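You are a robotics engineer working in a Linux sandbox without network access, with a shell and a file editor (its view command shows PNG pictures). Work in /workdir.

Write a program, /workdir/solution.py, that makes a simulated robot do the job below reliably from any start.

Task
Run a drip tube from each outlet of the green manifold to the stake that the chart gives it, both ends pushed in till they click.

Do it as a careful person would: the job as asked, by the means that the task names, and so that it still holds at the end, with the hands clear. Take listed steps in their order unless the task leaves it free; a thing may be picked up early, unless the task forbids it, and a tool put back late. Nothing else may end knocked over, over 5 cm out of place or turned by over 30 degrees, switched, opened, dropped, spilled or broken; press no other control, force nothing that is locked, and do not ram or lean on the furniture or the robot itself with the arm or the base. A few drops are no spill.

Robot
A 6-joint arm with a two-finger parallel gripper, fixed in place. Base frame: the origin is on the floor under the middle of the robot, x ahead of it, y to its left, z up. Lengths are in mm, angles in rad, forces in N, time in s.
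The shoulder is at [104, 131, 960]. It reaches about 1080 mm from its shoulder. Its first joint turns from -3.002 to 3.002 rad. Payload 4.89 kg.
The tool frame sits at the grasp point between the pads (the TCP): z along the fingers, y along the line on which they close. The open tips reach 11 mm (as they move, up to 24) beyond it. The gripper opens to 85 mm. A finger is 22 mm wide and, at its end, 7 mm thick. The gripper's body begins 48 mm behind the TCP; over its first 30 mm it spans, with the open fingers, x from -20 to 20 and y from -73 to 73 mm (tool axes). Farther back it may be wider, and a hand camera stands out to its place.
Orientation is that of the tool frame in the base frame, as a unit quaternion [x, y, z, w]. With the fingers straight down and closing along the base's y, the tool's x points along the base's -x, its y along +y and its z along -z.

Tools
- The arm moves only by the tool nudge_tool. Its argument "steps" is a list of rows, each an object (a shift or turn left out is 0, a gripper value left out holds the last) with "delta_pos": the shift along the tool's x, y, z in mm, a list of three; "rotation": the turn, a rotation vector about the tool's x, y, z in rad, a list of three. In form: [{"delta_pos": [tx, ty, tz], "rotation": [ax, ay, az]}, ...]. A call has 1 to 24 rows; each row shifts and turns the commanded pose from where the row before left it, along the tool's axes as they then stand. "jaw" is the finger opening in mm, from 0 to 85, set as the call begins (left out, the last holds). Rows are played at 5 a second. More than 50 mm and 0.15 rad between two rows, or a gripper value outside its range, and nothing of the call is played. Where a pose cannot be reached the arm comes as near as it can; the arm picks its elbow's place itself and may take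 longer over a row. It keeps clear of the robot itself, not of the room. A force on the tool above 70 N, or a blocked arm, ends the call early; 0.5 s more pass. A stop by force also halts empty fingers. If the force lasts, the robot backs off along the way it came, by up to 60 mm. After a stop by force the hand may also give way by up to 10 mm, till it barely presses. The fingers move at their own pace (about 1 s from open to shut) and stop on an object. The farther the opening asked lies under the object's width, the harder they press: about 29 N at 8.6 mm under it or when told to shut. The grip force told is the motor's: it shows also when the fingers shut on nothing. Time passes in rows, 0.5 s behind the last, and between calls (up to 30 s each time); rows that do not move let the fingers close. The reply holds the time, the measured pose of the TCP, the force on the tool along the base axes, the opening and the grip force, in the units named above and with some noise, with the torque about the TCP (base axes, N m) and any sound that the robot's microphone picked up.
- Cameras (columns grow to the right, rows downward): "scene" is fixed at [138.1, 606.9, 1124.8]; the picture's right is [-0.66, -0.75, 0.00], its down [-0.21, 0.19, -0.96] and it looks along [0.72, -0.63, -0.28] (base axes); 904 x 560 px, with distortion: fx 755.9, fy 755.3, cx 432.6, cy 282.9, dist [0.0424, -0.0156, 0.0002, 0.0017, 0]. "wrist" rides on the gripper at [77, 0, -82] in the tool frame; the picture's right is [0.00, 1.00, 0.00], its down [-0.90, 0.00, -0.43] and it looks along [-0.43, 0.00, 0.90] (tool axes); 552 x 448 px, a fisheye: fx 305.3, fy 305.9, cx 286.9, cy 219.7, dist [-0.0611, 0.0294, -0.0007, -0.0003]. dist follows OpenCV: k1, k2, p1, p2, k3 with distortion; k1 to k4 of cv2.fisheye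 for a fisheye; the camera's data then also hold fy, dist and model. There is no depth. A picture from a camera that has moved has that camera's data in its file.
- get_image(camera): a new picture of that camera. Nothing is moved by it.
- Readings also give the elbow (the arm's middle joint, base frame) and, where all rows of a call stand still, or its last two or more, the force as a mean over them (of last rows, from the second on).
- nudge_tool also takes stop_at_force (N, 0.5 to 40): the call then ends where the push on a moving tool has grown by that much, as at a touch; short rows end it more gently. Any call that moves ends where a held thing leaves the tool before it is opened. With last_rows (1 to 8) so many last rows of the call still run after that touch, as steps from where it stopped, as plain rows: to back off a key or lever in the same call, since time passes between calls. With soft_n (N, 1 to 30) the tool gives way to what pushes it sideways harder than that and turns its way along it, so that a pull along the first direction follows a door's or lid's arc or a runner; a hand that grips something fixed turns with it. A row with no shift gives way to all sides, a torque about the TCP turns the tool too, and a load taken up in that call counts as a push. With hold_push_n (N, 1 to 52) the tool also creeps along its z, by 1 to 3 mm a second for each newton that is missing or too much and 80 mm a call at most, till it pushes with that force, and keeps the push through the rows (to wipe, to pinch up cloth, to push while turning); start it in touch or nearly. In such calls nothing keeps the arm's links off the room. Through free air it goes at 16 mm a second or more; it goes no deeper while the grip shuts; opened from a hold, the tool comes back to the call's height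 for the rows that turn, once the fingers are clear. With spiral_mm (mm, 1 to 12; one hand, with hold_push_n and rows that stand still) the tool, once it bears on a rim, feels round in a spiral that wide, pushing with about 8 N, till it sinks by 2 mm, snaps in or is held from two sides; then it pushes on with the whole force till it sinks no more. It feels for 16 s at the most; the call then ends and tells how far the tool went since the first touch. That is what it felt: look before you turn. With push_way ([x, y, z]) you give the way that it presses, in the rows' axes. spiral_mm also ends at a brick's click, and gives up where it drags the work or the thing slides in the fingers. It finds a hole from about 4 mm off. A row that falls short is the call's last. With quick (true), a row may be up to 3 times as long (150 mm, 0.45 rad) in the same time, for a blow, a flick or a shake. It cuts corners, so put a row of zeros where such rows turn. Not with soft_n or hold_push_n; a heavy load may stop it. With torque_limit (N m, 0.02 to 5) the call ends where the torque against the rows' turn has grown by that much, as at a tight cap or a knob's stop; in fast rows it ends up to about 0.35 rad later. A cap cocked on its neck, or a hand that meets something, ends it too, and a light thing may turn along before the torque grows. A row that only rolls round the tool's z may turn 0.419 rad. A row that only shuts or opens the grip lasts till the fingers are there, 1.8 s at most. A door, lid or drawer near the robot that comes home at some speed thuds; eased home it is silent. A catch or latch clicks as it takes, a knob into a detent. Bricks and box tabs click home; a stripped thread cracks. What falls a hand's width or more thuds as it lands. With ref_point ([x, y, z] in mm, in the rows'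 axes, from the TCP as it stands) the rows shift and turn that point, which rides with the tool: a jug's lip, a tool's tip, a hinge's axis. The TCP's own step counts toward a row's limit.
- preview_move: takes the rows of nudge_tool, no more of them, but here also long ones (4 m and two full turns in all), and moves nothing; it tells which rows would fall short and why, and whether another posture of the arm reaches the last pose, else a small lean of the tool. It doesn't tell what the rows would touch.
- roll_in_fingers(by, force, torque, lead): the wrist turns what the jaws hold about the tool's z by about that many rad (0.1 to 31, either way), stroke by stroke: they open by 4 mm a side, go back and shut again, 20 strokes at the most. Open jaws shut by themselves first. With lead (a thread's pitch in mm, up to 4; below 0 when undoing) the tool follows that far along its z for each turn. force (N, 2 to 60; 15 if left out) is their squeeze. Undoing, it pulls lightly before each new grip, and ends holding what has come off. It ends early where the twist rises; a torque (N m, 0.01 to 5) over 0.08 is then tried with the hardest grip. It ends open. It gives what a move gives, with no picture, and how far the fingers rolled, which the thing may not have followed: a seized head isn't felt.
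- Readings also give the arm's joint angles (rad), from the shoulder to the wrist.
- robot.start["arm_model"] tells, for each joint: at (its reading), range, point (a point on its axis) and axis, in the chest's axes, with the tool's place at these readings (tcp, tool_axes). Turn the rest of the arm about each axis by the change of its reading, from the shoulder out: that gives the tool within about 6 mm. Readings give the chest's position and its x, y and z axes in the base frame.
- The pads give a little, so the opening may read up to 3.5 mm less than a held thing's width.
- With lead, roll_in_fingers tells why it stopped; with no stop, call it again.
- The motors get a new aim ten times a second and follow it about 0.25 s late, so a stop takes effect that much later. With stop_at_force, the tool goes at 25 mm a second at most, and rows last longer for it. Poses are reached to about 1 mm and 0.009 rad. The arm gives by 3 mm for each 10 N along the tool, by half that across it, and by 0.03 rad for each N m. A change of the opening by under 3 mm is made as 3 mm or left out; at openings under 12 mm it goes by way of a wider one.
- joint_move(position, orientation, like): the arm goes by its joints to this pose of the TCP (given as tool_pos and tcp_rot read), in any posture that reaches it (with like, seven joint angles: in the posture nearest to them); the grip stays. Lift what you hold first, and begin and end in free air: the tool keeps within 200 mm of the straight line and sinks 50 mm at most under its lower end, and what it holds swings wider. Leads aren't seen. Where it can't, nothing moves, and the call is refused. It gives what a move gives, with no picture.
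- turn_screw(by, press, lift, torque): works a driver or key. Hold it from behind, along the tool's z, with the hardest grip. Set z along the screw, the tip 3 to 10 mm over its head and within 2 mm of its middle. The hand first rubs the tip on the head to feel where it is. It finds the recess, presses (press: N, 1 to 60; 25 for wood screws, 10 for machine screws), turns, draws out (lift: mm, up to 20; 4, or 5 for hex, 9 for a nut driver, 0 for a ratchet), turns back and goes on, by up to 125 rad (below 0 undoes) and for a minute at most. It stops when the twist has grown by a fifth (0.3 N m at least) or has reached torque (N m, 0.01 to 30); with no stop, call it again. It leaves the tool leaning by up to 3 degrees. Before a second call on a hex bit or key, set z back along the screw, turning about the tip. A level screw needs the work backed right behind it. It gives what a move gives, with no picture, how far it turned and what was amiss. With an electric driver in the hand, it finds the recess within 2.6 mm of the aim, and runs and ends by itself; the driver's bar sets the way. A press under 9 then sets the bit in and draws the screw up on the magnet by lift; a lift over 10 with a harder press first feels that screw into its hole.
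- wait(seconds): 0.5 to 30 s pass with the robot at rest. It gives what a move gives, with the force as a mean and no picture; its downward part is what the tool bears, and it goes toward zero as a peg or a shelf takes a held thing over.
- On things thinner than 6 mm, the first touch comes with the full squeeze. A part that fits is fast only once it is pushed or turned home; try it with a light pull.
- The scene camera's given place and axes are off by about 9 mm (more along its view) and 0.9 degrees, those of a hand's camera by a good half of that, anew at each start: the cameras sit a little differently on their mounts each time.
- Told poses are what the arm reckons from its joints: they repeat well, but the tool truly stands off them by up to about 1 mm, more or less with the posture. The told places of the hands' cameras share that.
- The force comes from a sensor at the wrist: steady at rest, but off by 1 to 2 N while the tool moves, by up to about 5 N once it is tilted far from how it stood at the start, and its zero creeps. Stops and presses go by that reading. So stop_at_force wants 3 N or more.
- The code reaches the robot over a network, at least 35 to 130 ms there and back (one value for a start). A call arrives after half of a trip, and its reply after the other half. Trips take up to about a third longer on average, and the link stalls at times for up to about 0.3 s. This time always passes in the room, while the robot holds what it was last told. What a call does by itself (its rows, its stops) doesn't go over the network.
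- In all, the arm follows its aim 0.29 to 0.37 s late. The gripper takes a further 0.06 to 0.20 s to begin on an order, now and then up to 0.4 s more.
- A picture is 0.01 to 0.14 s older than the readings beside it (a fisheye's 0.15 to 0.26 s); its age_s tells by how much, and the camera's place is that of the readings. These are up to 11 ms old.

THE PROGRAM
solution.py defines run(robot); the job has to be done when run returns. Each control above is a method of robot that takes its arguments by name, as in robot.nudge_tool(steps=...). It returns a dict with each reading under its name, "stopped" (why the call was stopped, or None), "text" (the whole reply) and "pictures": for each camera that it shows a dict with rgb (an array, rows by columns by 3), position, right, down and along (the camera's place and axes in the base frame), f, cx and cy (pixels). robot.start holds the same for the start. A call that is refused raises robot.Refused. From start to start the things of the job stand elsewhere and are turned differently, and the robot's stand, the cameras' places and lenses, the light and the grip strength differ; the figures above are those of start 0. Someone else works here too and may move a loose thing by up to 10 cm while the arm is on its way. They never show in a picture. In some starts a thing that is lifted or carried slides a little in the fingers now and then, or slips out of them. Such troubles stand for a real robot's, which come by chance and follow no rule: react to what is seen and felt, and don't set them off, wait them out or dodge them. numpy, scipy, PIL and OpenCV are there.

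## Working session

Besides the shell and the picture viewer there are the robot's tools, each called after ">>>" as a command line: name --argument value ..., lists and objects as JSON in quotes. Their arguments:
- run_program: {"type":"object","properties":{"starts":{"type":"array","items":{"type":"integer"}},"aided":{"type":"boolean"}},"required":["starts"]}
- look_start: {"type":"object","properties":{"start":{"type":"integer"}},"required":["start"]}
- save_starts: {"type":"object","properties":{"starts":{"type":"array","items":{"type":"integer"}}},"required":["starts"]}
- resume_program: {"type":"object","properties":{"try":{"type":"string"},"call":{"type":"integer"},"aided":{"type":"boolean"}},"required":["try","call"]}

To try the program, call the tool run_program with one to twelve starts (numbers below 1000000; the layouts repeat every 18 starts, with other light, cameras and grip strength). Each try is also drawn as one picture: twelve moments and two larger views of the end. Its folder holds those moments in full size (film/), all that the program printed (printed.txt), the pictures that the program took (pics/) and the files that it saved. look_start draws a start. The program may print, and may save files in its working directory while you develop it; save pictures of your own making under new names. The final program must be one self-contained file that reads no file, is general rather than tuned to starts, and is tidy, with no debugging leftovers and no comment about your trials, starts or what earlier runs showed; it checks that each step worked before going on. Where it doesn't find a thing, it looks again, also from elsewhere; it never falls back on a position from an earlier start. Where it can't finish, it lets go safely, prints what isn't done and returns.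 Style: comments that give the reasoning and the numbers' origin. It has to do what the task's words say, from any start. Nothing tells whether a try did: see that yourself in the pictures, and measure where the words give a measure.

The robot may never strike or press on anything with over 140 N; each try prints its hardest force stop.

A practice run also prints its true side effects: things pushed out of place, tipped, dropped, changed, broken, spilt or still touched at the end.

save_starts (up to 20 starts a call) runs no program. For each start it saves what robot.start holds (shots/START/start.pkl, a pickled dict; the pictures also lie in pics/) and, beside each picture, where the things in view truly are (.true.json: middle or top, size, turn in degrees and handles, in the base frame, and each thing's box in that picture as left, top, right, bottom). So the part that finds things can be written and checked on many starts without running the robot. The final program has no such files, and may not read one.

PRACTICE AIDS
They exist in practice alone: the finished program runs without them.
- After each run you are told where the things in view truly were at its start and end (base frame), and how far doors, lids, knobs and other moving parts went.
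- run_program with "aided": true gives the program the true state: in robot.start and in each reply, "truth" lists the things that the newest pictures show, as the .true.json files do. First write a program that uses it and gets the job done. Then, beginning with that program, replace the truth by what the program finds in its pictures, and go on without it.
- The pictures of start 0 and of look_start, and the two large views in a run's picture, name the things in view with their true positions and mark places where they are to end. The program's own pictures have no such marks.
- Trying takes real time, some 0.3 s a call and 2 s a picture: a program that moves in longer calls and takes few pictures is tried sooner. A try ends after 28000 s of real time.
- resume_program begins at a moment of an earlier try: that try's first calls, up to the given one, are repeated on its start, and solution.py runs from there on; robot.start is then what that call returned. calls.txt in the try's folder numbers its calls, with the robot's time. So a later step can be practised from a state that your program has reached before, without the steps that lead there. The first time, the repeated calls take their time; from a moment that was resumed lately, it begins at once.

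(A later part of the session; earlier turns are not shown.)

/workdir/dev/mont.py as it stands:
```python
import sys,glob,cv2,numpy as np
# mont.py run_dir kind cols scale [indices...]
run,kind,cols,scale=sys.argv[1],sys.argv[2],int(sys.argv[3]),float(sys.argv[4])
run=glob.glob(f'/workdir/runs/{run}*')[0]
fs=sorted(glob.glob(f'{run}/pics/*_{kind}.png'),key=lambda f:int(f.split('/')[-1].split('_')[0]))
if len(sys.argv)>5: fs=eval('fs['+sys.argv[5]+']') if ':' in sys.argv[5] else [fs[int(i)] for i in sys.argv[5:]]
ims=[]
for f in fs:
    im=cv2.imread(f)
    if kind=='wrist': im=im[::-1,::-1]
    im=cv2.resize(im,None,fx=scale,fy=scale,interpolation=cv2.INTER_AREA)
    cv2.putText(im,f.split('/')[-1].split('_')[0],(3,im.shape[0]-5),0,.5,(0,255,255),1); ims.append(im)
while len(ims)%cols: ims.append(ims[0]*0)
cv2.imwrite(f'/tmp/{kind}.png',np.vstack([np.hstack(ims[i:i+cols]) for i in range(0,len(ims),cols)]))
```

View /tmp/a.png

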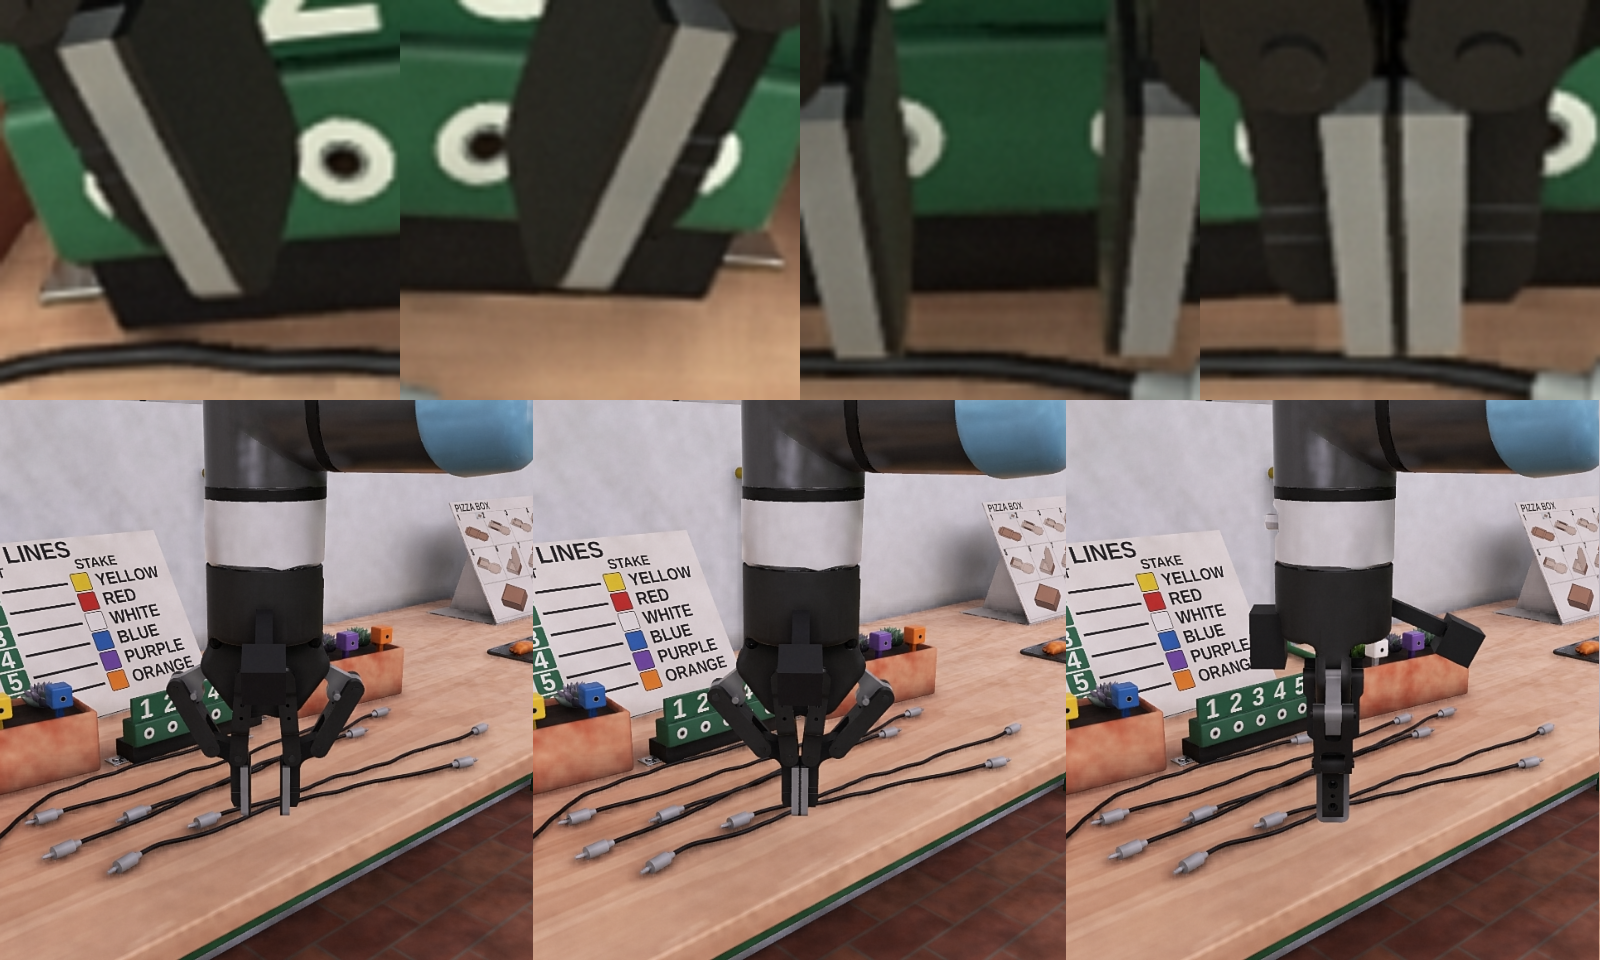

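```bash
cd /workdir; df -h . /tmp | tail -2; mkdir -p dev/src; cat > dev/src/10_head.py <<'EOF'
"""Run a drip tube from each outlet of the manifold to the stake that the chart gives it.

Lengths are in mm, angles in rad and forces in N. Positions are in the base frame.
"""
import itertools

import cv2
import numpy as np
from scipy import ndimage
from scipy.optimize import least_squares, linear_sum_assignment
from scipy.spatial.transform import Rotation

DEG = np.pi / 180
UP = np.array([0.0, 0.0, 1.0])

# Nominal sizes of the parts, measured in pictures. They differ by some percent, so they
# only guide searches and set clearances; whatever has to fit is measured on the spot.
LINES = 6
OUTLET_PITCH, OUTLET_HEIGHT = 36.0, 40.0
STAKE_HALF = 13.0


class Trouble(Exception):
    """A step did not work out."""


def ahead(heading):
    """Level unit vector along a heading."""
    return np.array([np.cos(heading), np.sin(heading), 0.0])


def left(heading):
    """Level unit vector to the left of a heading."""
    return ahead(heading + np.pi / 2)


def heading_of(vector):
    return np.arctan2(vector[1], vector[0])


def wrap(angle):
    return (angle + np.pi) % (2 * np.pi) - np.pi


def norm(vectors):
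    return np.linalg.norm(vectors, axis=-1)


EOF
cat > dev/src/20_arm.py <<'EOF'
# ---------------------------------------------------------------------------- the arm

class Pose:
    """A pose of the tool. The hand faces along `heading`, its camera behind it; `tilt` swings
    the fingertips forward from straight down, and `roll` swings them to the left."""

    def __init__(self, position, heading, tilt=0.0, roll=0.0):
        self.position = np.array(position, float)
        self.heading, self.tilt, self.roll = heading, tilt, roll
        turn = Rotation.from_euler("ZXY", [heading, roll, -tilt])
        self.axes = turn.as_matrix() * [-1, 1, -1]

    @classmethod
    def read(cls, reading):
        axes = Rotation.from_quat(reading["tcp_rot"]).as_matrix() * [-1, 1, -1]
        heading, roll, back = Rotation.from_matrix(axes).as_euler("ZXY")
        return cls(reading["tool_pos"], heading, -back, roll)

    def at(self, position):
        return Pose(position, self.heading, self.tilt, self.roll)

    def shifted(self, shift):
        return self.at(self.position + shift)

    def at_height(self, z):
        return self.at([*self.position[:2], z])

    def carrying(self, tool_point):
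        """The pose that brings this point of the tool, not the TCP, to the position."""
        return self.shifted(-self.axes @ tool_point)


class Arm:
    """Turns poses into rows of nudge_tool. Rows count from the commanded pose, which no
    reading tells, so it is kept here as `aim`."""

    STILL = {"delta_pos": [0, 0, 0]}

    def __init__(self, robot):
        self.robot = robot
        self.reading = robot.start
        self.aim = Pose.read(robot.start)
        self.heard = ""
        model = robot.start["arm_model"]
        point, axis = np.array(model["point"]), np.array(model["axis"])
        self.shoulder = point[0] + robot.start["chest position"]
        self.hand_length = (model["tcp"] - point[5]) @ axis[6]
        self.wrist_length = abs((point[6] - point[5]) @ axis[5])
        self.side_offset = (point[5] - point[0]) @ axis[1]
        self.length = norm(np.cross(point[[3, 4]] - point[[1, 3]], axis[1])).sum()
        self.turn_limit = model["range"][6][1]

    @property
    def pose(self):
        return Pose.read(self.reading)

    @property
    def opening(self):
        return self.reading["opening"]

    @property
    def force(self):
        return np.array(self.reading.get("mean force", self.reading["contact_force"]))

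    def _plane(self, pose):
        """The wrist's middle as seen from the shoulder, and the heading of the arm's plane."""
        wrist = pose.position - self.hand_length * pose.axes[:, 2] - self.shoulder
        return wrist, heading_of(wrist) - np.arcsin(min(1, self.side_offset / norm(wrist[:2])))

    def spare_reach(self, pose):
        """By how much upper arm and forearm are short of being stretched straight."""
        wrist, plane = self._plane(pose)
        link = np.cross(pose.axes[:, 2], left(plane))
        return self.length - norm(wrist - self.wrist_length * link / norm(link))

    def _angles(self, pose):
        """Heading, tilt and roll, the heading counted so that the last joint stays in range."""
        plane = self._plane(pose)[1]
        limit = self.turn_limit - 0.05
        return np.array([plane + np.clip(wrap(pose.heading - plane), -limit, limit), pose.tilt, pose.roll])

    def move(self, *way, step=48.0, rest=0, **options):
        """Go straight from pose to pose and stand for `rest` rows. False if it was stopped."""
        poses = [self.aim]
        for goal in way:
            start, a, b = poses[-1].position, self._angles(poses[-1]), self._angles(goal)
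            turn = np.abs(b - a).sum()
            count = int(max(1, np.ceil(norm(goal.position - start) / step), np.ceil(turn / 0.145)))
            for t in np.arange(1, count + 1) / count:
                poses.append(Pose(start + t * (goal.position - start), *(a + t * (b - a))))
        rows = [{"delta_pos": ((q.position - p.position) @ p.axes).tolist(),
                 "rotation": Rotation.from_matrix(p.axes.T @ q.axes).as_rotvec().round(7).tolist()}
                for p, q in zip(poses, poses[1:])] + [self.STILL] * rest
        for first in range(0, len(rows), 24):
            self.reading = self.robot.nudge_tool(steps=rows[first:first + 24], **options)
            self.heard += self.reading["text"]
            self.aim = poses[min(first + 24, len(poses) - 1)]
            stopped = self.reading["stopped"]
            if stopped:
                turned = not np.allclose(poses[0].axes, self.aim.axes, atol=1e-4)
                self.aim = self.pose if turned or "measured one" in stopped else self.aim.at(self.pose.position)
                return False
        # Each pose is reached with a scatter under 1 mm, which is averaged; more is a real offset.
        error = self.pose.position - self.aim.position
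        if "hold_push_n" in options:
            self.aim = self.aim.shifted(error)
        elif way and norm(self.force) < 4:
            self.aim = self.aim.shifted(error * (1.0 if norm(error) > 2.5 else 0.25))
        return True

    def grip(self, jaw):
        """Set the opening and wait for the fingers, which take 5 rows from open to shut."""
        self.move(rest=2 + int(abs(self.opening - jaw) / 17), jaw=jaw)


EOF
cat > dev/src/30_view.py <<'EOF'
# ---------------------------------------------------------------------------- pictures

class View:
    """A picture with its camera. `mount` corrects the told pose: a shift and a rotation
    vector, both in the camera's axes."""

    def __init__(self, picture, mount=np.zeros(6)):
        self.picture = picture
        self.rgb = picture["rgb"]
        u, _, vt = np.linalg.svd(np.array([picture["right"], picture["down"], picture["along"]]).T)
        self.position = picture["position"] + u @ vt @ mount[:3]
        self.axes = u @ vt @ Rotation.from_rotvec(mount[3:]).as_matrix()
        self.focal = np.array([picture["f"], picture.get("fy", picture["f"])])
        self.centre = np.array([picture["cx"], picture["cy"]])
        self.dist = np.array(picture.get("dist", np.zeros(5)), float)
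        self.fisheye = picture.get("model") == "fisheye"

    def project(self, points):
        q = (np.asarray(points, float) - self.position) @ self.axes
        r = np.hypot(q[..., 0], q[..., 1]) + 1e-9
        if self.fisheye:
            t, terms = np.arctan2(r, q[..., 2]), self.dist[:4]
        else:
            t, terms = r / np.maximum(q[..., 2], 1e-3), self.dist[[0, 1, 4]]
        bent = t * np.polyval([*terms[::-1], 1], t * t)
        return q[..., :2] * (bent / r)[..., None] * self.focal + self.centre

    def rays(self, pixels):
        pixels = np.asarray(pixels, float)
        undistort = cv2.fisheye.undistortPoints if self.fisheye else cv2.undistortPoints
        flat = undistort(((pixels - self.centre) / self.focal).reshape(-1, 1, 2), np.eye(3), self.dist)[:, 0]
        rays = np.c_[flat, np.ones(len(flat))] @ self.axes.T
        return (rays / norm(rays)[:, None]).reshape(pixels.shape[:-1] + (3,))

    def on_plane(self, pixels, point, normal=UP):
        rays = self.rays(pixels)
        return self.position + rays * ((point - self.position) @ normal / (rays @ normal))[..., None]

    def sample(self, points):
        """Colours at points (an array of at least 2 dimensions); black outside the picture."""
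        pixels = self.project(points).astype(np.float32)
        grid = pixels.reshape(-1, pixels.shape[-2], 2)
        colours = cv2.remap(self.rgb.astype(np.float32), grid, None, cv2.INTER_LINEAR)
        return colours.reshape(pixels.shape[:-1] + (3,))


def triangulate(sightings):
    """The point nearest to the rays of (view, pixel) pairs."""
    across = [np.eye(3) - np.outer(ray, ray) for ray in (view.rays(pixel) for view, pixel in sightings)]
    return np.linalg.solve(sum(across), sum(a @ view.position for a, (view, _) in zip(across, sightings)))


def disc(radius):
    return cv2.getStructuringElement(cv2.MORPH_ELLIPSE, (2 * radius + 1,) * 2)


def is_green(rgb):
    """The manifold's paint, about (40, 85, 55). Leaves have less blue than red."""
    r, g, b = np.moveaxis(np.asarray(rgb, np.float32), -1, 0)
    return (g > 1.35 * r + 3) & (g > 1.08 * b) & (b > 0.85 * r)


def find_green_bar(view):
    """Rough place of the manifold: the wide green patch with the most light marks on it."""
    rgb = cv2.GaussianBlur(view.rgb, (0, 0), 0.7)
    green = is_green(rgb)
    labels, count = ndimage.label(cv2.morphologyEx(green.astype(np.uint8), cv2.MORPH_CLOSE, disc(4)))
    best, place = 3, None
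    for label in 1 + np.flatnonzero(np.bincount(labels.ravel(), minlength=count + 1)[1:] > 400):
        patch = ndimage.binary_fill_holes(labels == label)
        marks = ndimage.label(patch & (rgb[..., 0] > 1.2 * np.median(rgb[patch & green, 1])))[1]
        rays = view.rays(np.argwhere(patch)[:, ::-1])
        middle = rays.mean(0) / norm(rays.mean(0))
        side = left(heading_of(middle))
        wide, high = rays @ side, rays @ np.cross(middle, side)
        high -= np.polyval(np.polyfit(wide, high, 1), wide)
        if marks > best and middle[2] < -0.15 and wide.std() > 1.2 * high.std():
            # Body and number plate are 60 mm high: evenly filled, a deviation of 17 mm.
            best, place = marks, view.position + middle * 17 * norm(middle[:2]) / high.std()
    return place


def find_dark_dots(view):
    """Candidates for holes, as (pixel, radius): spots darker than all of a ring round them."""
    light = cv2.GaussianBlur(view.rgb.max(2).astype(np.float32), (0, 0), 0.6)
    radii = np.array([2.5, 3.3, 4.3, 5.6, 7.3, 9.5])
    scores = []
    for radius in radii:
        shifts = radius * np.array([ahead(a)[:2] * [1, 0.85] for a in np.arange(12) * 30 * DEG])
        ring = np.min([cv2.warpAffine(light, np.c_[np.eye(2), s], light.shape[::-1]) for s in shifts], 0)
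        scores.append((ring - cv2.GaussianBlur(light, (0, 0), radius / 5)) / (ring + 30))
    score = np.max(scores, 0)
    peaks = np.argwhere((score > 0.3) & (score == cv2.dilate(score, disc(5))))
    return sorted((p[::-1].astype(float) for p in peaks), key=lambda p: -score[int(p[1]), int(p[0])])


def find_outlet_row(view):
    """The outlets from left to right, or None: dots on green in a level, evenly spaced row.
    One picture gives their distance only by the nominal pitch."""
    green = cv2.morphologyEx(is_green(cv2.GaussianBlur(view.rgb, (0, 0), 0.7)).astype(np.uint8),
                             cv2.MORPH_CLOSE, disc(4))
    green = ndimage.binary_fill_holes(green)
    dots = [p for p in find_dark_dots(view) if green[int(p[1]), int(p[0])]][:20]
    if len(dots) < LINES:
        return None
    level = view.on_plane(dots, view.position - UP) - view.position
    best, row = 0.08, None
    for a, b in itertools.permutations(level, 2):
        if np.cross(b, a)[2] > 0:
            pitch = norm(b - a) / (LINES - 1)
            gaps = norm(np.linspace(a, b, LINES)[:, None] - level)
            if gaps.min(1).max() < best * pitch:
                best = gaps.min(1).max() / pitch
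                row = view.position + level[gaps.argmin(1)] * OUTLET_PITCH / pitch
    return row


def find_hole(view, guess, heading, search=5.0):
    """Pixel of the middle of the 6 mm hole near `guess` on an upright face, or None."""
    cell = 0.25
    grid = np.arange(-search - 8, search + 8.1, cell)
    x, y = np.meshgrid(grid, grid)
    face = view.sample(guess + x[..., None] * left(heading) + y[..., None] * UP).max(-1)
    r = np.hypot(*np.mgrid[-26:27, -26:27]) * cell

    def mean_over(image, where):
        return cv2.filter2D(image, -1, (where / where.sum()).astype(np.float32))

    rim = (r > 4.3) & (r < 6)
    dark, light = mean_over(face, r < 2), mean_over(face, rim)
    uneven = np.sqrt(np.maximum(mean_over(face * face, rim) - light ** 2, 0))
    score = np.where(np.hypot(x, y) <= search, (light - dark - 1.5 * uneven) / (light + 20), 0)
    peak = np.unravel_index(score.argmax(), score.shape)
    if score[peak] < 0.3:
        return None
    darkness = np.clip((0.6 - (face - dark[peak]) / (light[peak] - dark[peak])) / 0.4, 0, 1)
    cx, cy = x[peak], y[peak]
    for _ in range(3):
        weight = darkness * (np.hypot(x - cx, y - cy) < 4.5)
        cx, cy = np.average(x, weights=weight), np.average(y, weights=weight)
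    return view.project(guess + cx * left(heading) + cy * UP)


def faces(view, port):
    """Whether a hole is near enough and seen squarely enough (within 60 degrees) to be measured."""
    sight = port.position - view.position
    return norm(sight) < 340 and sight @ ahead(port.heading) > 0.5 * norm(sight)


class Port:
    """An outlet or a stake's socket. A connector goes in along `heading`."""

    def __init__(self, position, heading):
        self.position, self.heading = position, heading
        self.name = ""
        self.plugged = False


def adjust(pictures, ports, mount):
    """Fit the hand camera's mount and the holes' places to all sightings. Returns the mount."""
    sightings = []
    for picture in pictures:
        view = View(picture, mount)
        pixels = {k: find_hole(view, p.position, p.heading, 7) for k, p in enumerate(ports) if faces(view, p)}
        seen = [k for k, pixel in pixels.items() if pixel is not None]
        if seen:
            sightings.append((picture, seen, np.array([pixels[k] for k in seen])))
    places = np.ravel([port.position for port in ports])

    def errors(x):
        points = x[6:].reshape(-1, 3)
        misses = [(View(pic, x[:6]).project(points[seen]) - pixels).ravel() for pic, seen, pixels in sightings]
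        # Priors, weighed against 0.2 px: the mount is good to 3 mm and 6 mrad per axis.
        return np.concatenate(misses + [x[:3] * 0.2 / 3, x[3:6] * 0.2 / 0.006, (x[6:] - places) * 0.2 / 20])

    fit = least_squares(errors, np.r_[mount, places], loss="soft_l1", f_scale=0.3, x_scale="jac")
    for port, place in zip(ports, fit.x[6:].reshape(-1, 3)):
        port.position = place
    print("adjust", fit.x[:3].round(2), (fit.x[3:6] / DEG).round(2), [len(s[1]) for s in sightings], np.abs(fit.fun).max().round(2), fit.fun.std().round(2))  # DEV
    return fit.x[:6]


def find_stakes(views, middle, heading):
    """Sockets of the stakes: dots that agree in three views and sit in an evenly coloured face."""
    dots = [find_dark_dots(view)[:40] for view in views]
    stakes = []
    for i, j in itertools.combinations(range(len(views)), 2):
        for a, b in itertools.product(dots[i], dots[j]):
            point = triangulate([(views[i], a), (views[j], b)])
            offset = point - middle
            if (norm(views[i].project(point) - a) > 2 or not 20 < offset[2] < 120
                    or abs(offset @ ahead(heading)) > 150 or abs(offset @ left(heading)) < 120
                    or any(norm(point - stake.position) < 20 for stake in stakes)):
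                continue
            sightings = [(view, find_hole(view, point, heading, 3)) for view in views]
            sightings = [(view, pixel) for view, pixel in sightings if pixel is not None]
            if len(sightings) >= 2:
                stake = Port(triangulate(sightings), heading)
                rings = [face_colours(view, stake) for view, _ in sightings]
                if sum(norm(ring.std(0)) < 0.15 * norm(ring.mean(0)) for ring in rings) >= 2:
                    stakes.append(stake)
    return stakes


def face_colours(view, port):
    """Colours on a ring of 8 mm round a hole: outside its rim, inside a stake's face."""
    angles = np.arange(0, 360, 15)[:, None] * DEG
    return view.sample(port.position + 8 * (np.cos(angles) * left(port.heading) + np.sin(angles) * UP))


EOF
cat > dev/src/70_job.py <<'EOF'
# ---------------------------------------------------------------------------- the job

class Job:
    def __init__(self, robot):
        self.robot = robot
        self.arm = Arm(robot)
        self.mount = np.zeros(6)

    def look(self, *way, **options):
        """Go along the way, let the arm settle (pictures are up to 0.26 s old) and take a picture."""
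        if way:
            self.arm.move(*way, rest=2, **options)
        return View(self.robot.get_image(camera="wrist")["pictures"]["wrist"], self.mount)

    def viewpoint(self, target, distance, heading, tilt, roll=0.0, below=0.0):
        """The pose from which the hand camera has the target `below` rad under its axis, where
        the fingers don't hide it; drawn back toward the shoulder if it is out of reach."""
        angle = np.arcsin(0.43) - below
        sight = np.array([77.0, 0, -82]) + distance * np.array([-np.sin(angle), 0, np.cos(angle)])
        pose = Pose(target, heading, tilt, roll).carrying(sight)
        while self.arm.spare_reach(pose) < 15:
            pose = pose.shifted(-5 * ahead(heading_of(pose.position - self.arm.shoulder)))
        return pose

    def find_manifold(self):
        """The outlets, to a few mm. The scene camera tells where to look; else the hand pans."""
        arm, home = self.arm, self.arm.aim
        outward = heading_of(home.position - arm.shoulder)
        for pan in (None, 0, 40, -40, 80, -80):
            if pan is None:
                view = View(self.robot.start["pictures"]["scene"])
            else:
                view = self.look(Pose(home.position, outward + pan * DEG, 25 * DEG))
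            for distance in (420, 380, 340):
                place = find_green_bar(view)
                print("bar", place)  # DEV
                if place is None or norm(place - arm.shoulder) > 1400:
                    break
                pose = self.viewpoint(place, distance, heading_of(place - arm.shoulder), 20 * DEG)
                # The guess may be far out, so the hand keeps well up until the row is seen.
                view = self.look(pose.at_height(max(pose.position[2], home.position[2] - 80)))
                row = find_outlet_row(view)
                if row is not None:
                    return row
        raise Trouble("the manifold was not found")

    def survey_manifold(self):
        """Measure the outlets and, by turning the hand about all axes, the camera's mount."""
        row = self.find_manifold()
        pictures, sightings = [], []
        for distance, turn, tilt, roll in ((300, 0, 25, 0), (240, 40, 15, 0), (230, 0, 20, -25), (210, 0, 38, 0),
                                           (230, 0, 20, 25), (240, -40, 15, 0), (200, 0, 12, 0)):
            heading = heading_of(row[0] - row[-1]) - np.pi / 2
            view = self.look(self.viewpoint(row.mean(0), distance, heading + turn * DEG, tilt * DEG, roll * DEG))
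            pictures.append(view.picture)
            seen = find_outlet_row(view)
            if seen is not None:
                sightings.append([(view, pixel) for pixel in view.project(seen)])
                row = np.array([triangulate(s) for s in zip(*sightings)]) if len(sightings) > 1 else seen
        print("rows seen", len(sightings))  # DEV
        if len(sightings) < 2:
            raise Trouble("the outlets could not be measured")
        self.outlets = [Port(place, heading) for place in row]
        for _ in range(2):
            self.mount = adjust(pictures, self.outlets, self.mount)
        row = np.array([outlet.position for outlet in self.outlets])
        self.middle, self.heading = row.mean(0), heading_of(row[0] - row[-1]) - np.pi / 2
        for number, outlet in enumerate(self.outlets, 1):
            outlet.heading, outlet.name = self.heading, f"outlet {number}"
        self.bench = self.middle[2] - OUTLET_HEIGHT
        return pictures

    def survey_stakes(self, pictures):
        """Measure the sockets in the planters on either side of the manifold."""
        self.stakes = []
        for side in (1, -1):
            target = self.middle + side * 265 * left(self.heading) + 60 * UP
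            views = []
            for distance, turn, tilt, shift in ((250, 0, 30, 0), (200, 25, 25, 0), (200, -25, 25, 0)):
                pose = self.viewpoint(target + shift * left(self.heading), distance, self.heading + turn * DEG, tilt * DEG)
                views.append(self.look(pose))
            found = find_stakes(views, self.middle, self.heading)
            self.stakes += [s for s in found if side * (s.position - self.middle) @ left(self.heading) > 0]
            pictures = pictures + [view.picture for view in views]
        self.stakes.sort(key=lambda stake: -stake.position @ left(self.heading))
        self.mount = adjust(pictures, self.outlets + self.stakes, self.mount)


EOF
cat > dev/exp_survey.py <<'EOF'
def run(robot):
    job = Job(robot); arm=job.arm
    robot_job.append(job)
    pictures = job.survey_manifold()
    job.chartviews=[job.look(job.viewpoint(job.middle+130*ahead(job.heading)+80*UP, 380, job.heading, 38*DEG))]
    job.survey_stakes(pictures)
    F=np.array([ahead(job.heading),left(job.heading),UP])
    print('middle',job.middle.round(1),np.degrees(job.heading).round(1))
    for p in job.outlets[::5]+job.stakes:
        need=next((t for t in range(60) if arm.spare_reach(Pose(p.position,p.heading,t*DEG).carrying(np.array([-13,0,21])))>12),99)
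        print((F@(p.position-job.middle)).round(1),need)
    job.tops=[]
    for v in (-250,0,250):
        T=job.middle-165*ahead(job.heading)+v*left(job.heading)-40*UP
        job.tops.append(job.look(job.viewpoint(T,340,job.heading,0,below=15*DEG)))
EOF
cat > dev/rec.py <<'EOF'

# ---- development wrapper
robot_job = []
_run = run
def run(robot):
    import pickle, builtins, traceback
    if getattr(robot, '__dict__', {}).get('replay'): return _run(robot)
    log = []; out = open('out.txt', 'w'); now=[0,0]
    def strip(r): return {k: (v if k != 'pictures' else {c: {a: b for a, b in p.items() if a != 'rgb'} for c, p in v.items()}) for k, v in r.items()}
    class R:
        start = robot.start; Refused = robot.Refused
        def __getattr__(s, name):
            def f(**k):
                r = getattr(robot, name)(**k); log.append((name, k, strip(r)))
                now[0]=r.get('time',now[0]); now[1]+=name=='get_image' and k['camera']=='wrist'
                return r
            return f
    def p(*a, **k): builtins.print(f'[c{len(log)} p{now[1]} {now[0]:.0f}s]', *a, file=out, flush=True)
    globals()['print'] = p
    np.set_printoptions(precision=2, suppress=True, linewidth=200, legacy='1.25')
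    try: _run(R())
    except Exception: out.write(traceback.format_exc()); builtins.print('EXCEPTION')
    finally:
        pickle.dump((strip(robot.start), log), open('log.pkl', 'wb')); out.close()
EOF
cat > dev/build.py <<'EOF'
import sys,glob,re
def source(extra=None,final=False):
    s=''.join(open(f).read() for f in sorted(glob.glob('/workdir/dev/src/*.py')))
    if final: return ''.join(l for l in s.splitlines(True) if not l.rstrip().endswith('# DEV')).rstrip()+'\n'
    if extra: s+=open(f'/workdir/dev/{extra}').read()
    return s+open('/workdir/dev/rec.py').read()
if __name__=='__main__':
    a=sys.argv[1] if len(sys.argv)>1 else None
    s=source(final=True) if a=='final' else source(a)
    compile(s,'solution.py','exec'); open('/workdir/solution.py','w').write(s)
EOF
cat > dev/replay.py <<'EOF'
import pickle,glob,cv2,numpy as np,types,sys
from build import source
np.set_printoptions(precision=2,suppress=True,linewidth=200,legacy='1.25')
def module(extra=None):
    m=types.ModuleType('sol'); s=source(extra); open('/tmp/sol_built.py','w').write(s); exec(compile(s,'/tmp/sol_built.py','exec'),m.__dict__); return m
class End(BaseException): pass
def rundir(run): return glob.glob(f'/workdir/runs/{int(run):03d}_*')[0]
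def picfiles(d,c): return sorted(glob.glob(f'{d}/pics/*_{c}.png'),key=lambda f:int(f.split('/')[-1].split('_')[0]))
def load(f):
    import json
    p=json.load(open(f[:-4]+'.json')); p={k:(np.array(v) if isinstance(v,list) else v) for k,v in p.items()}
    p['rgb']=np.ascontiguousarray(cv2.imread(f)[...,::-1]); return p
class Replay:
    class Refused(Exception): pass
    def __init__(s,run,until=10**9):
        s.replay=True; s.dir=rundir(run); s.start,s.log=pickle.load(open(s.dir+'/log.pkl','rb')); s.i=0; s.until=until
        s.files={c:picfiles(s.dir,c) for c in ('scene','wrist')}; s.n={'scene':0,'wrist':0}; s.fill(s.start)
    def fill(s,r):
        for c,p in r['pictures'].items():
            p['rgb']=np.ascontiguousarray(cv2.imread(s.files[c][s.n[c]])[...,::-1]); s.n[c]+=1
    def __getattr__(s,name):
        def f(**k):
            if s.i>=min(len(s.log),s.until): raise End()
            n,kk,r=s.log[s.i]; s.i+=1
            if n!=name: print('DIVERGED at',s.i,n,name); raise End()
            r=dict(r); r['pictures']={c:dict(p) for c,p in r['pictures'].items()}; s.fill(r); return r
        return f
EOF
cd dev; python3 -c "
from replay import *
m=module('exp_survey.py')
for i in range(18):
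    s=pickle.load(open(f'/workdir/shots/{i}/start.pkl','rb'))
    print(i,m.find_green_bar(m.View(s['pictures']['scene'])),m.find_green_bar(m.View(s['pictures']['wrist'])))
for f in picfiles(rundir(5),'wrist')[:9]+picfiles(rundir(2),'wrist')[:3]:
    v=m.View(load(f)); r=m.find_outlet_row(v); print(f[-14:],None if r is None else r[[0,5]].ravel(),m.find_green_bar(v))
"
```

```text
/dev/vda        252G  1.6G   80G   2% /
/dev/vda        252G  1.6G   80G   2% /
0 [ 1182.75 -2324.07   -19.51] [841.07  32.   853.82]
1 [811.65  10.42 838.26] [817.74  67.96 859.68]
2 [782.09  93.61 830.68] None
3 [861.02  85.42 818.49] [846.88  72.26 828.72]
4 [871.2  -43.19 834.97] [881.28  24.35 832.84]
5 [801.25 -30.25 844.03] [856.21  99.11 840.34]
6 [ 568.74 -466.24  836.85] [ 595.82 -313.13  848.55]
7 [ 185.09  467.25 1016.84] [876.79 117.28 804.96]
8 None [785.97 187.09 811.06]
9 [708.3  255.7  897.51] None
10 [746.32 180.64 839.98] [738.94 -16.73 845.48]
11 [847.22 154.63 834.16] [839.25 -26.83 834.68]
12 [803.84  63.17 815.32] [830.45 -36.15 803.41]
13 [283.98 640.95 901.  ] [620.02 578.13 753.99]
14 [1184.93  -78.12  595.79] [ 896.02 -110.41  788.11]
15 [816.43  53.31 858.25] [ 825.23 -129.19  824.92]
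16 [201.59 408.43 970.36] [768.99  22.82 823.53]
17 [755.16 141.72 825.45] [776.88  41.01 841.52]
/000_wrist.png None [841.07  32.   853.82]
/002_wrist.png [907.6  138.01 776.17 913.11 -41.91 776.17] [893.57  50.81 804.81]
/004_wrist.png [907.7  137.6  776.14 914.03 -42.29 776.14] [902.53  48.8  799.04]
/007_wrist.png None [894.06  45.47 822.69]
/009_wrist.png None [902.31  -1.57 809.65]
/012_wrist.png None [904.26  90.81 809.63]
/014_wrist.png None [903.54  66.14 803.75]
/017_wrist.png None [904.53  29.71 800.81]
/019_wrist.png None [904.27  48.68 802.65]
/000_wrist.png None [841.07  32.   853.82]
/002_wrist.png [906.55 139.83 776.97 912.79 -40.06 776.97] [862.78  47.75 841.66]
/004_wrist.png [907.59 137.02 774.89 915.   -42.83 774.89] [891.88  52.55 806.05]
```

```bash
cd /workdir/dev; python3 - <<'EOF'
s=open('src/70_job.py').read()
a=s.index('    def find_manifold'); b=s.index('    def survey_manifold')
s=s[:a]+'''    def find_manifold(self):
        """The outlets, to a few mm. The hand pans, and closes in on what looks like the manifold."""
        home, shoulder = self.arm.aim, self.arm.shoulder
        for pan in (0, 25, -25, 50, -50, 80, -80):
            view = self.look(Pose(home.position, heading_of(home.position - shoulder) + pan * DEG, 30 * DEG))
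            before = np.full(3, np.inf)
            for distance in (400, 370, 340, 310):
                place = find_green_bar(view)
                print("bar", place)  # DEV
                if place is None or norm(place - shoulder) > 1400:
                    break
                pose = self.viewpoint(place, distance, heading_of(place - shoulder), 20 * DEG)
                # The hand stays at its starting height until two pictures agree on the place.
                view = self.look(pose if norm(place - before) < 80 else pose.at_height(home.position[2]))
                before, row = place, find_outlet_row(view)
                if row is not None:
                    return row
        raise Trouble("the manifold was not found")

'''+s[b:]
open('src/70_job.py','w').write(s)
EOF
python3 build.py exp_survey.py
```

```text
(no output)
```

>>> run_program --starts '[1,5,13]'

```text
start 1: the program ran to its end; ended at 66 s after 70 calls; force stops 0; side effects: none; picture: runs/006_start1/film.png
truly, at the start (base frame, mm): drip tube middle [588.0, 98.0, 735.0]; tube connector middle [635.0, 311.0, 739.0], turned -30.0 degrees; tube connector middle [648.0, -115.0, 739.0], turned -146.0 degrees; drip tube middle [782.0, 197.0, 735.0]; tube connector middle [701.0, 413.0, 738.0], turned 112.0 degrees; tube connector middle [862.0, -20.0, 738.0], turned -178.0 degrees; drip tube middle [713.0, 62.0, 735.0]; tube connector middle [660.0, 284.0, 738.0], turned 5.0 degrees; tube connector middle [749.0, -164.0, 738.0], turned -169.0 degrees; drip tube middle [763.0, 89.0, 735.0]; tube connector middle [709.0, 312.0, 738.0], turned 45.0 degrees; tube connector middle [773.0, -140.0, 738.0], turned 142.0 degrees; drip tube middle [796.0, -19.0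, 735.0]; tube connector middle [779.0, 211.0, 744.0], turned 95.0 degrees; tube connector middle [814.0, -249.0, 738.0], turned 28.0 degrees; drip tube middle [782.0, 61.0, 741.0]
truly, at the end (base frame, mm): drip tube middle [588.0, 98.0, 735.0]; tube connector middle [635.0, 311.0, 739.0], turned -30.0 degrees; tube connector middle [648.0, -115.0, 739.0], turned -146.0 degrees; drip tube middle [782.0, 197.0, 735.0]; tube connector middle [701.0, 413.0, 738.0], turned 112.0 degrees; tube connector middle [862.0, -20.0, 738.0], turned -178.0 degrees; drip tube middle [713.0, 62.0, 735.0]; tube connector middle [660.0, 284.0, 738.0], turned 5.0 degrees; tube connector middle [749.0, -164.0, 738.0], turned -169.0 degrees; drip tube middle [763.0, 89.0, 735.0]; tube connector middle [709.0, 312.0, 738.0], turned 45.0 degrees; tube connector middle [773.0, -140.0, 738.0], turned 142.0 degrees; drip tube middle [796.0, -19.0, 735.0]; tube connector middle [779.0, 211.0, 744.0], turned 95.0 degrees; tube connector middle [814.0, -249.0, 738.0], turned 28.0 degrees; drip tube middle [782.0, 61.0, 741.0]
EXCEPTION

start 5: the program ran to its end; ended at 61 s after 54 calls; force stops 0; side effects: none; picture: runs/006_start5/film.png
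truly, at the start (base frame, mm): drip tube middle [711.0, 41.0, 743.0]; tube connector middle [745.0, 269.0, 746.0], turned 116.0 degrees; tube connector middle [651.0, -182.0, 747.0], turned 141.0 degrees; drip tube middle [841.0, 226.0, 746.0]; tube connector middle [790.0, 451.0, 747.0], turned 13.0 degrees; tube connector middle [848.0, 6.0, 747.0], turned 162.0 degrees; drip tube middle [689.0, 33.0, 746.0]; tube connector middle [761.0, 236.0, 747.0], turned -67.0 degrees; tube connector middle [677.0, -190.0, 747.0], turned -146.0 degrees; drip tube middle [782.0, 120.0, 743.0]; tube connector middle [744.0, 340.0, 746.0], turned -163.0 degrees; tube connector middle [747.0, -105.0, 747.0], turned 11.0 degrees; drip tube middle [847.0, 56.0, 746.0]; tube connector middle [925.0, 271.0, 747.0], turned -62.0 degrees; tube connector middle [821.0, -170.0, 747.0], turned 178.0 degrees; drip tube middle [840.0, 112.0, 746.0]
truly, at the end (base frame, mm): drip tube middle [711.0, 41.0, 743.0]; tube connector middle [745.0, 269.0, 746.0], turned 116.0 degrees; tube connector middle [651.0, -182.0, 747.0], turned 141.0 degrees; drip tube middle [841.0, 226.0, 746.0]; tube connector middle [790.0, 451.0, 747.0], turned 13.0 degrees; tube connector middle [848.0, 6.0, 747.0], turned 162.0 degrees; drip tube middle [689.0, 33.0, 746.0]; tube connector middle [761.0, 236.0, 747.0], turned -67.0 degrees; tube connector middle [677.0, -190.0, 747.0], turned -146.0 degrees; drip tube middle [782.0, 120.0, 743.0]; tube connector middle [744.0, 340.0, 746.0], turned -163.0 degrees; tube connector middle [747.0, -105.0, 747.0], turned 11.0 degrees; drip tube middle [847.0, 56.0, 746.0]; tube connector middle [925.0, 271.0, 747.0], turned -62.0 degrees; tube connector middle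 [821.0, -170.0, 747.0], turned 178.0 degrees; drip tube middle [840.0, 112.0, 746.0]
EXCEPTION

start 13: the program ran to its end; ended at 63 s after 48 calls; force stops 0; side effects: none; picture: runs/006_start13/film.png
truly, at the start (base frame, mm): drip tube middle [512.0, 293.0, 739.0]; tube connector middle [317.0, 412.0, 741.0], turned -111.0 degrees; tube connector middle [674.0, 132.0, 741.0], turned 40.0 degrees; drip tube middle [394.0, 493.0, 738.0]; tube connector middle [276.0, 685.0, 741.0], turned 40.0 degrees; tube connector middle [453.0, 277.0, 741.0], turned -161.0 degrees; drip tube middle [634.0, 410.0, 738.0]; tube connector middle [496.0, 595.0, 741.0], turned 84.0 degrees; tube connector middle [771.0, 223.0, 741.0], turned 170.0 degrees; drip tube middle [438.0, 517.0, 738.0]; tube connector middle [292.0, 697.0, 741.0], turned 61.0 degrees; tube connector middle [581.0, 337.0, 741.0], turned 140.0 degrees; drip tube middle [516.0, 448.0, 738.0]; tube connector middle [374.0, 629.0, 741.0], turned -148.0 degrees; tube connector middle [664.0, 273.0, 741.0], turned 12.0 degrees; drip tube middle [515.0, 488.0, 738.0]
truly, at the end (base frame, mm): drip tube middle [512.0, 293.0, 739.0]; tube connector middle [317.0, 412.0, 741.0], turned -111.0 degrees; tube connector middle [674.0, 132.0, 741.0], turned 40.0 degrees; drip tube middle [394.0, 493.0, 738.0]; tube connector middle [276.0, 685.0, 741.0], turned 40.0 degrees; tube connector middle [453.0, 277.0, 741.0], turned -161.0 degrees; drip tube middle [634.0, 410.0, 738.0]; tube connector middle [496.0, 595.0, 741.0], turned 84.0 degrees; tube connector middle [771.0, 223.0, 741.0], turned 170.0 degrees; drip tube middle [438.0, 517.0, 738.0]; tube connector middle [292.0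, 697.0, 741.0], turned 61.0 degrees; tube connector middle [581.0, 337.0, 741.0], turned 140.0 degrees; drip tube middle [516.0, 448.0, 738.0]; tube connector middle [374.0, 629.0, 741.0], turned -148.0 degrees; tube connector middle [664.0, 273.0, 741.0], turned 12.0 degrees; drip tube middle [515.0, 488.0, 738.0]
```

```bash
cd /workdir; for r in runs/00[678]*; do echo $r; cat $r/out.txt; done; python3 dev/mont.py 006 wrist 5 0.55
```

```text
runs/006_start1
[c2 p1 2s] bar [826.26  75.15 830.57]
[c4 p2 3s] bar [821.47  75.89 850.1 ]
[c6 p3 5s] bar [815.4   74.12 862.  ]
[c8 p4 6s] bar [815.52  73.28 863.22]
[c12 p6 10s] bar [826.83  64.   830.74]
[c14 p7 12s] bar [822.23  74.51 849.4 ]
[c16 p8 13s] bar [814.17  73.92 863.31]
[c18 p9 14s] bar [814.77  73.41 864.2 ]
[c22 p11 18s] bar [828.89  88.55 832.11]
[c24 p12 20s] bar [821.19  77.79 850.81]
[c26 p13 22s] bar [815.43  74.28 862.21]
[c28 p14 23s] bar [814.36  73.34 864.64]
[c32 p16 27s] bar [832.61  46.25 833.52]
[c34 p17 30s] bar [820.54  71.89 851.91]
[c36 p18 31s] bar [813.78  73.5  863.31]
[c38 p19 32s] bar [814.63  73.49 864.  ]
[c42 p21 36s] bar [834.35  96.83 835.87]
[c44 p22 39s] bar [817.85  78.28 854.94]
[c46 p23 41s] bar [811.7   73.69 865.57]
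[c48 p24 42s] bar [814.45  73.4  864.31]
[c52 p26 47s] bar [836.52  30.29 843.2 ]
[c54 p27 50s] bar [821.46  69.07 852.19]
[c56 p28 52s] bar [814.73  74.   862.95]
[c58 p29 53s] bar [813.96  73.34 865.  ]
[c62 p31 58s] bar [843.19  68.67 844.07]
[c64 p32 62s] bar [819.35  73.83 855.64]
[c66 p33 63s] bar [811.07  73.27 866.69]
[c68 p34 64s] bar [813.93  73.2  865.05]
Traceback (most recent call last):
  File "solution.py", line 494, in run
    try: _run(R())
         ~~~~^^^^^
  File "solution.py", line 462, in run
    pictures = job.survey_manifold()
  File "solution.py", line 419, in survey_manifold
    row = self.find_manifold()
  File "solution.py", line 415, in find_manifold
    raise Trouble("the manifold was not found")
<run_path>.Trouble: the manifold was not found
runs/006_start13
[c2 p1 4s] bar None
[c4 p2 6s] bar [ 39.33 965.76 806.79]
[c6 p3 9s] bar [ 39.69 872.56 931.04]
[c8 p4 10s] bar [ 37.76 873.93 902.57]
[c10 p5 12s] bar None
[c12 p6 14s] bar [529.29 541.21 814.56]
[c28 p14 36s] rows seen 5
[c28 p14 36s] adjust [-4.24  0.19 -3.82] [ 0.55  0.4  -0.1 ] [6, 3, 6, 6, 6, 3, 6] 0.32 0.1
[c28 p14 36s] adjust [-4.21  0.18 -3.81] [ 0.55  0.4  -0.12] [6, 2, 6, 6, 6, 3, 6] 0.32 0.1
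[c42 p21 54s] adjust [-3.71  0.2  -4.59] [ 0.57  0.28 -0.1 ] [8, 3, 6, 8, 7, 4, 6, 4, 5, 3, 3, 3, 5] 0.36 0.12
[c42 p21 54s] middle [577.4 538.5 774.7] 41.0
[c42 p21 54s] [ 0.  90.2 -0. ] 0
[c42 p21 54s] [ -0.3 -90.    0. ] 0
[c42 p21 54s] [-10.5 341.3  62. ] 0
[c42 p21 54s] [-18.4 269.7  62.1] 0
[c42 p21 54s] [-26.3 198.3  62.3] 0
[c42 p21 54s] [ -19.3 -198.5   61.9] 0
[c42 p21 54s] [ -25.  -270.5   61.8] 0
[c42 p21 54s] [ -30.6 -342.4   61.8] 0
runs/006_start5
[c2 p1 3s] bar [868.    74.48 827.  ]
[c4 p2 5s] bar [848.9   50.7  863.05]
[c6 p3 7s] bar [836.65  45.19 880.67]
[c8 p4 8s] bar [835.79  43.94 883.01]
[c12 p6 12s] bar [869.38 131.76 829.74]
[c14 p7 15s] bar [850.17  61.1  863.39]
[c16 p8 17s] bar [847.52  48.88 864.87]
[c18 p9 18s] bar [841.57  45.   875.63]
[c22 p11 23s] bar [868.5   79.08 824.59]
[c24 p12 25s] bar [849.38  51.91 863.76]
[c26 p13 27s] bar [835.76  45.48 882.52]
[c28 p14 28s] bar [835.31  43.9  884.26]
[c32 p16 33s] bar None
[c34 p17 37s] bar [865.72  86.96 824.47]
[c36 p18 40s] bar [849.47  53.09 862.36]
[c38 p19 41s] bar [836.03  45.51 881.34]
[c40 p20 43s] bar [836.1   43.83 883.36]
[c44 p22 48s] bar None
[c46 p23 54s] bar [863.86  96.11 825.99]
[c48 p24 56s] bar [850.01  55.16 861.82]
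[c50 p25 58s] bar [837.37  46.13 880.16]
[c52 p26 59s] bar [836.83  43.62 882.15]
Traceback (most recent call last):
  File "solution.py", line 494, in run
    try: _run(R())
         ~~~~^^^^^
  File "solution.py", line 462, in run
    pictures = job.survey_manifold()
  File "solution.py", line 419, in survey_manifold
    row = self.find_manifold()
  File "solution.py", line 415, in find_manifold
    raise Trouble("the manifold was not found")
<run_path>.Trouble: the manifold was not found
```

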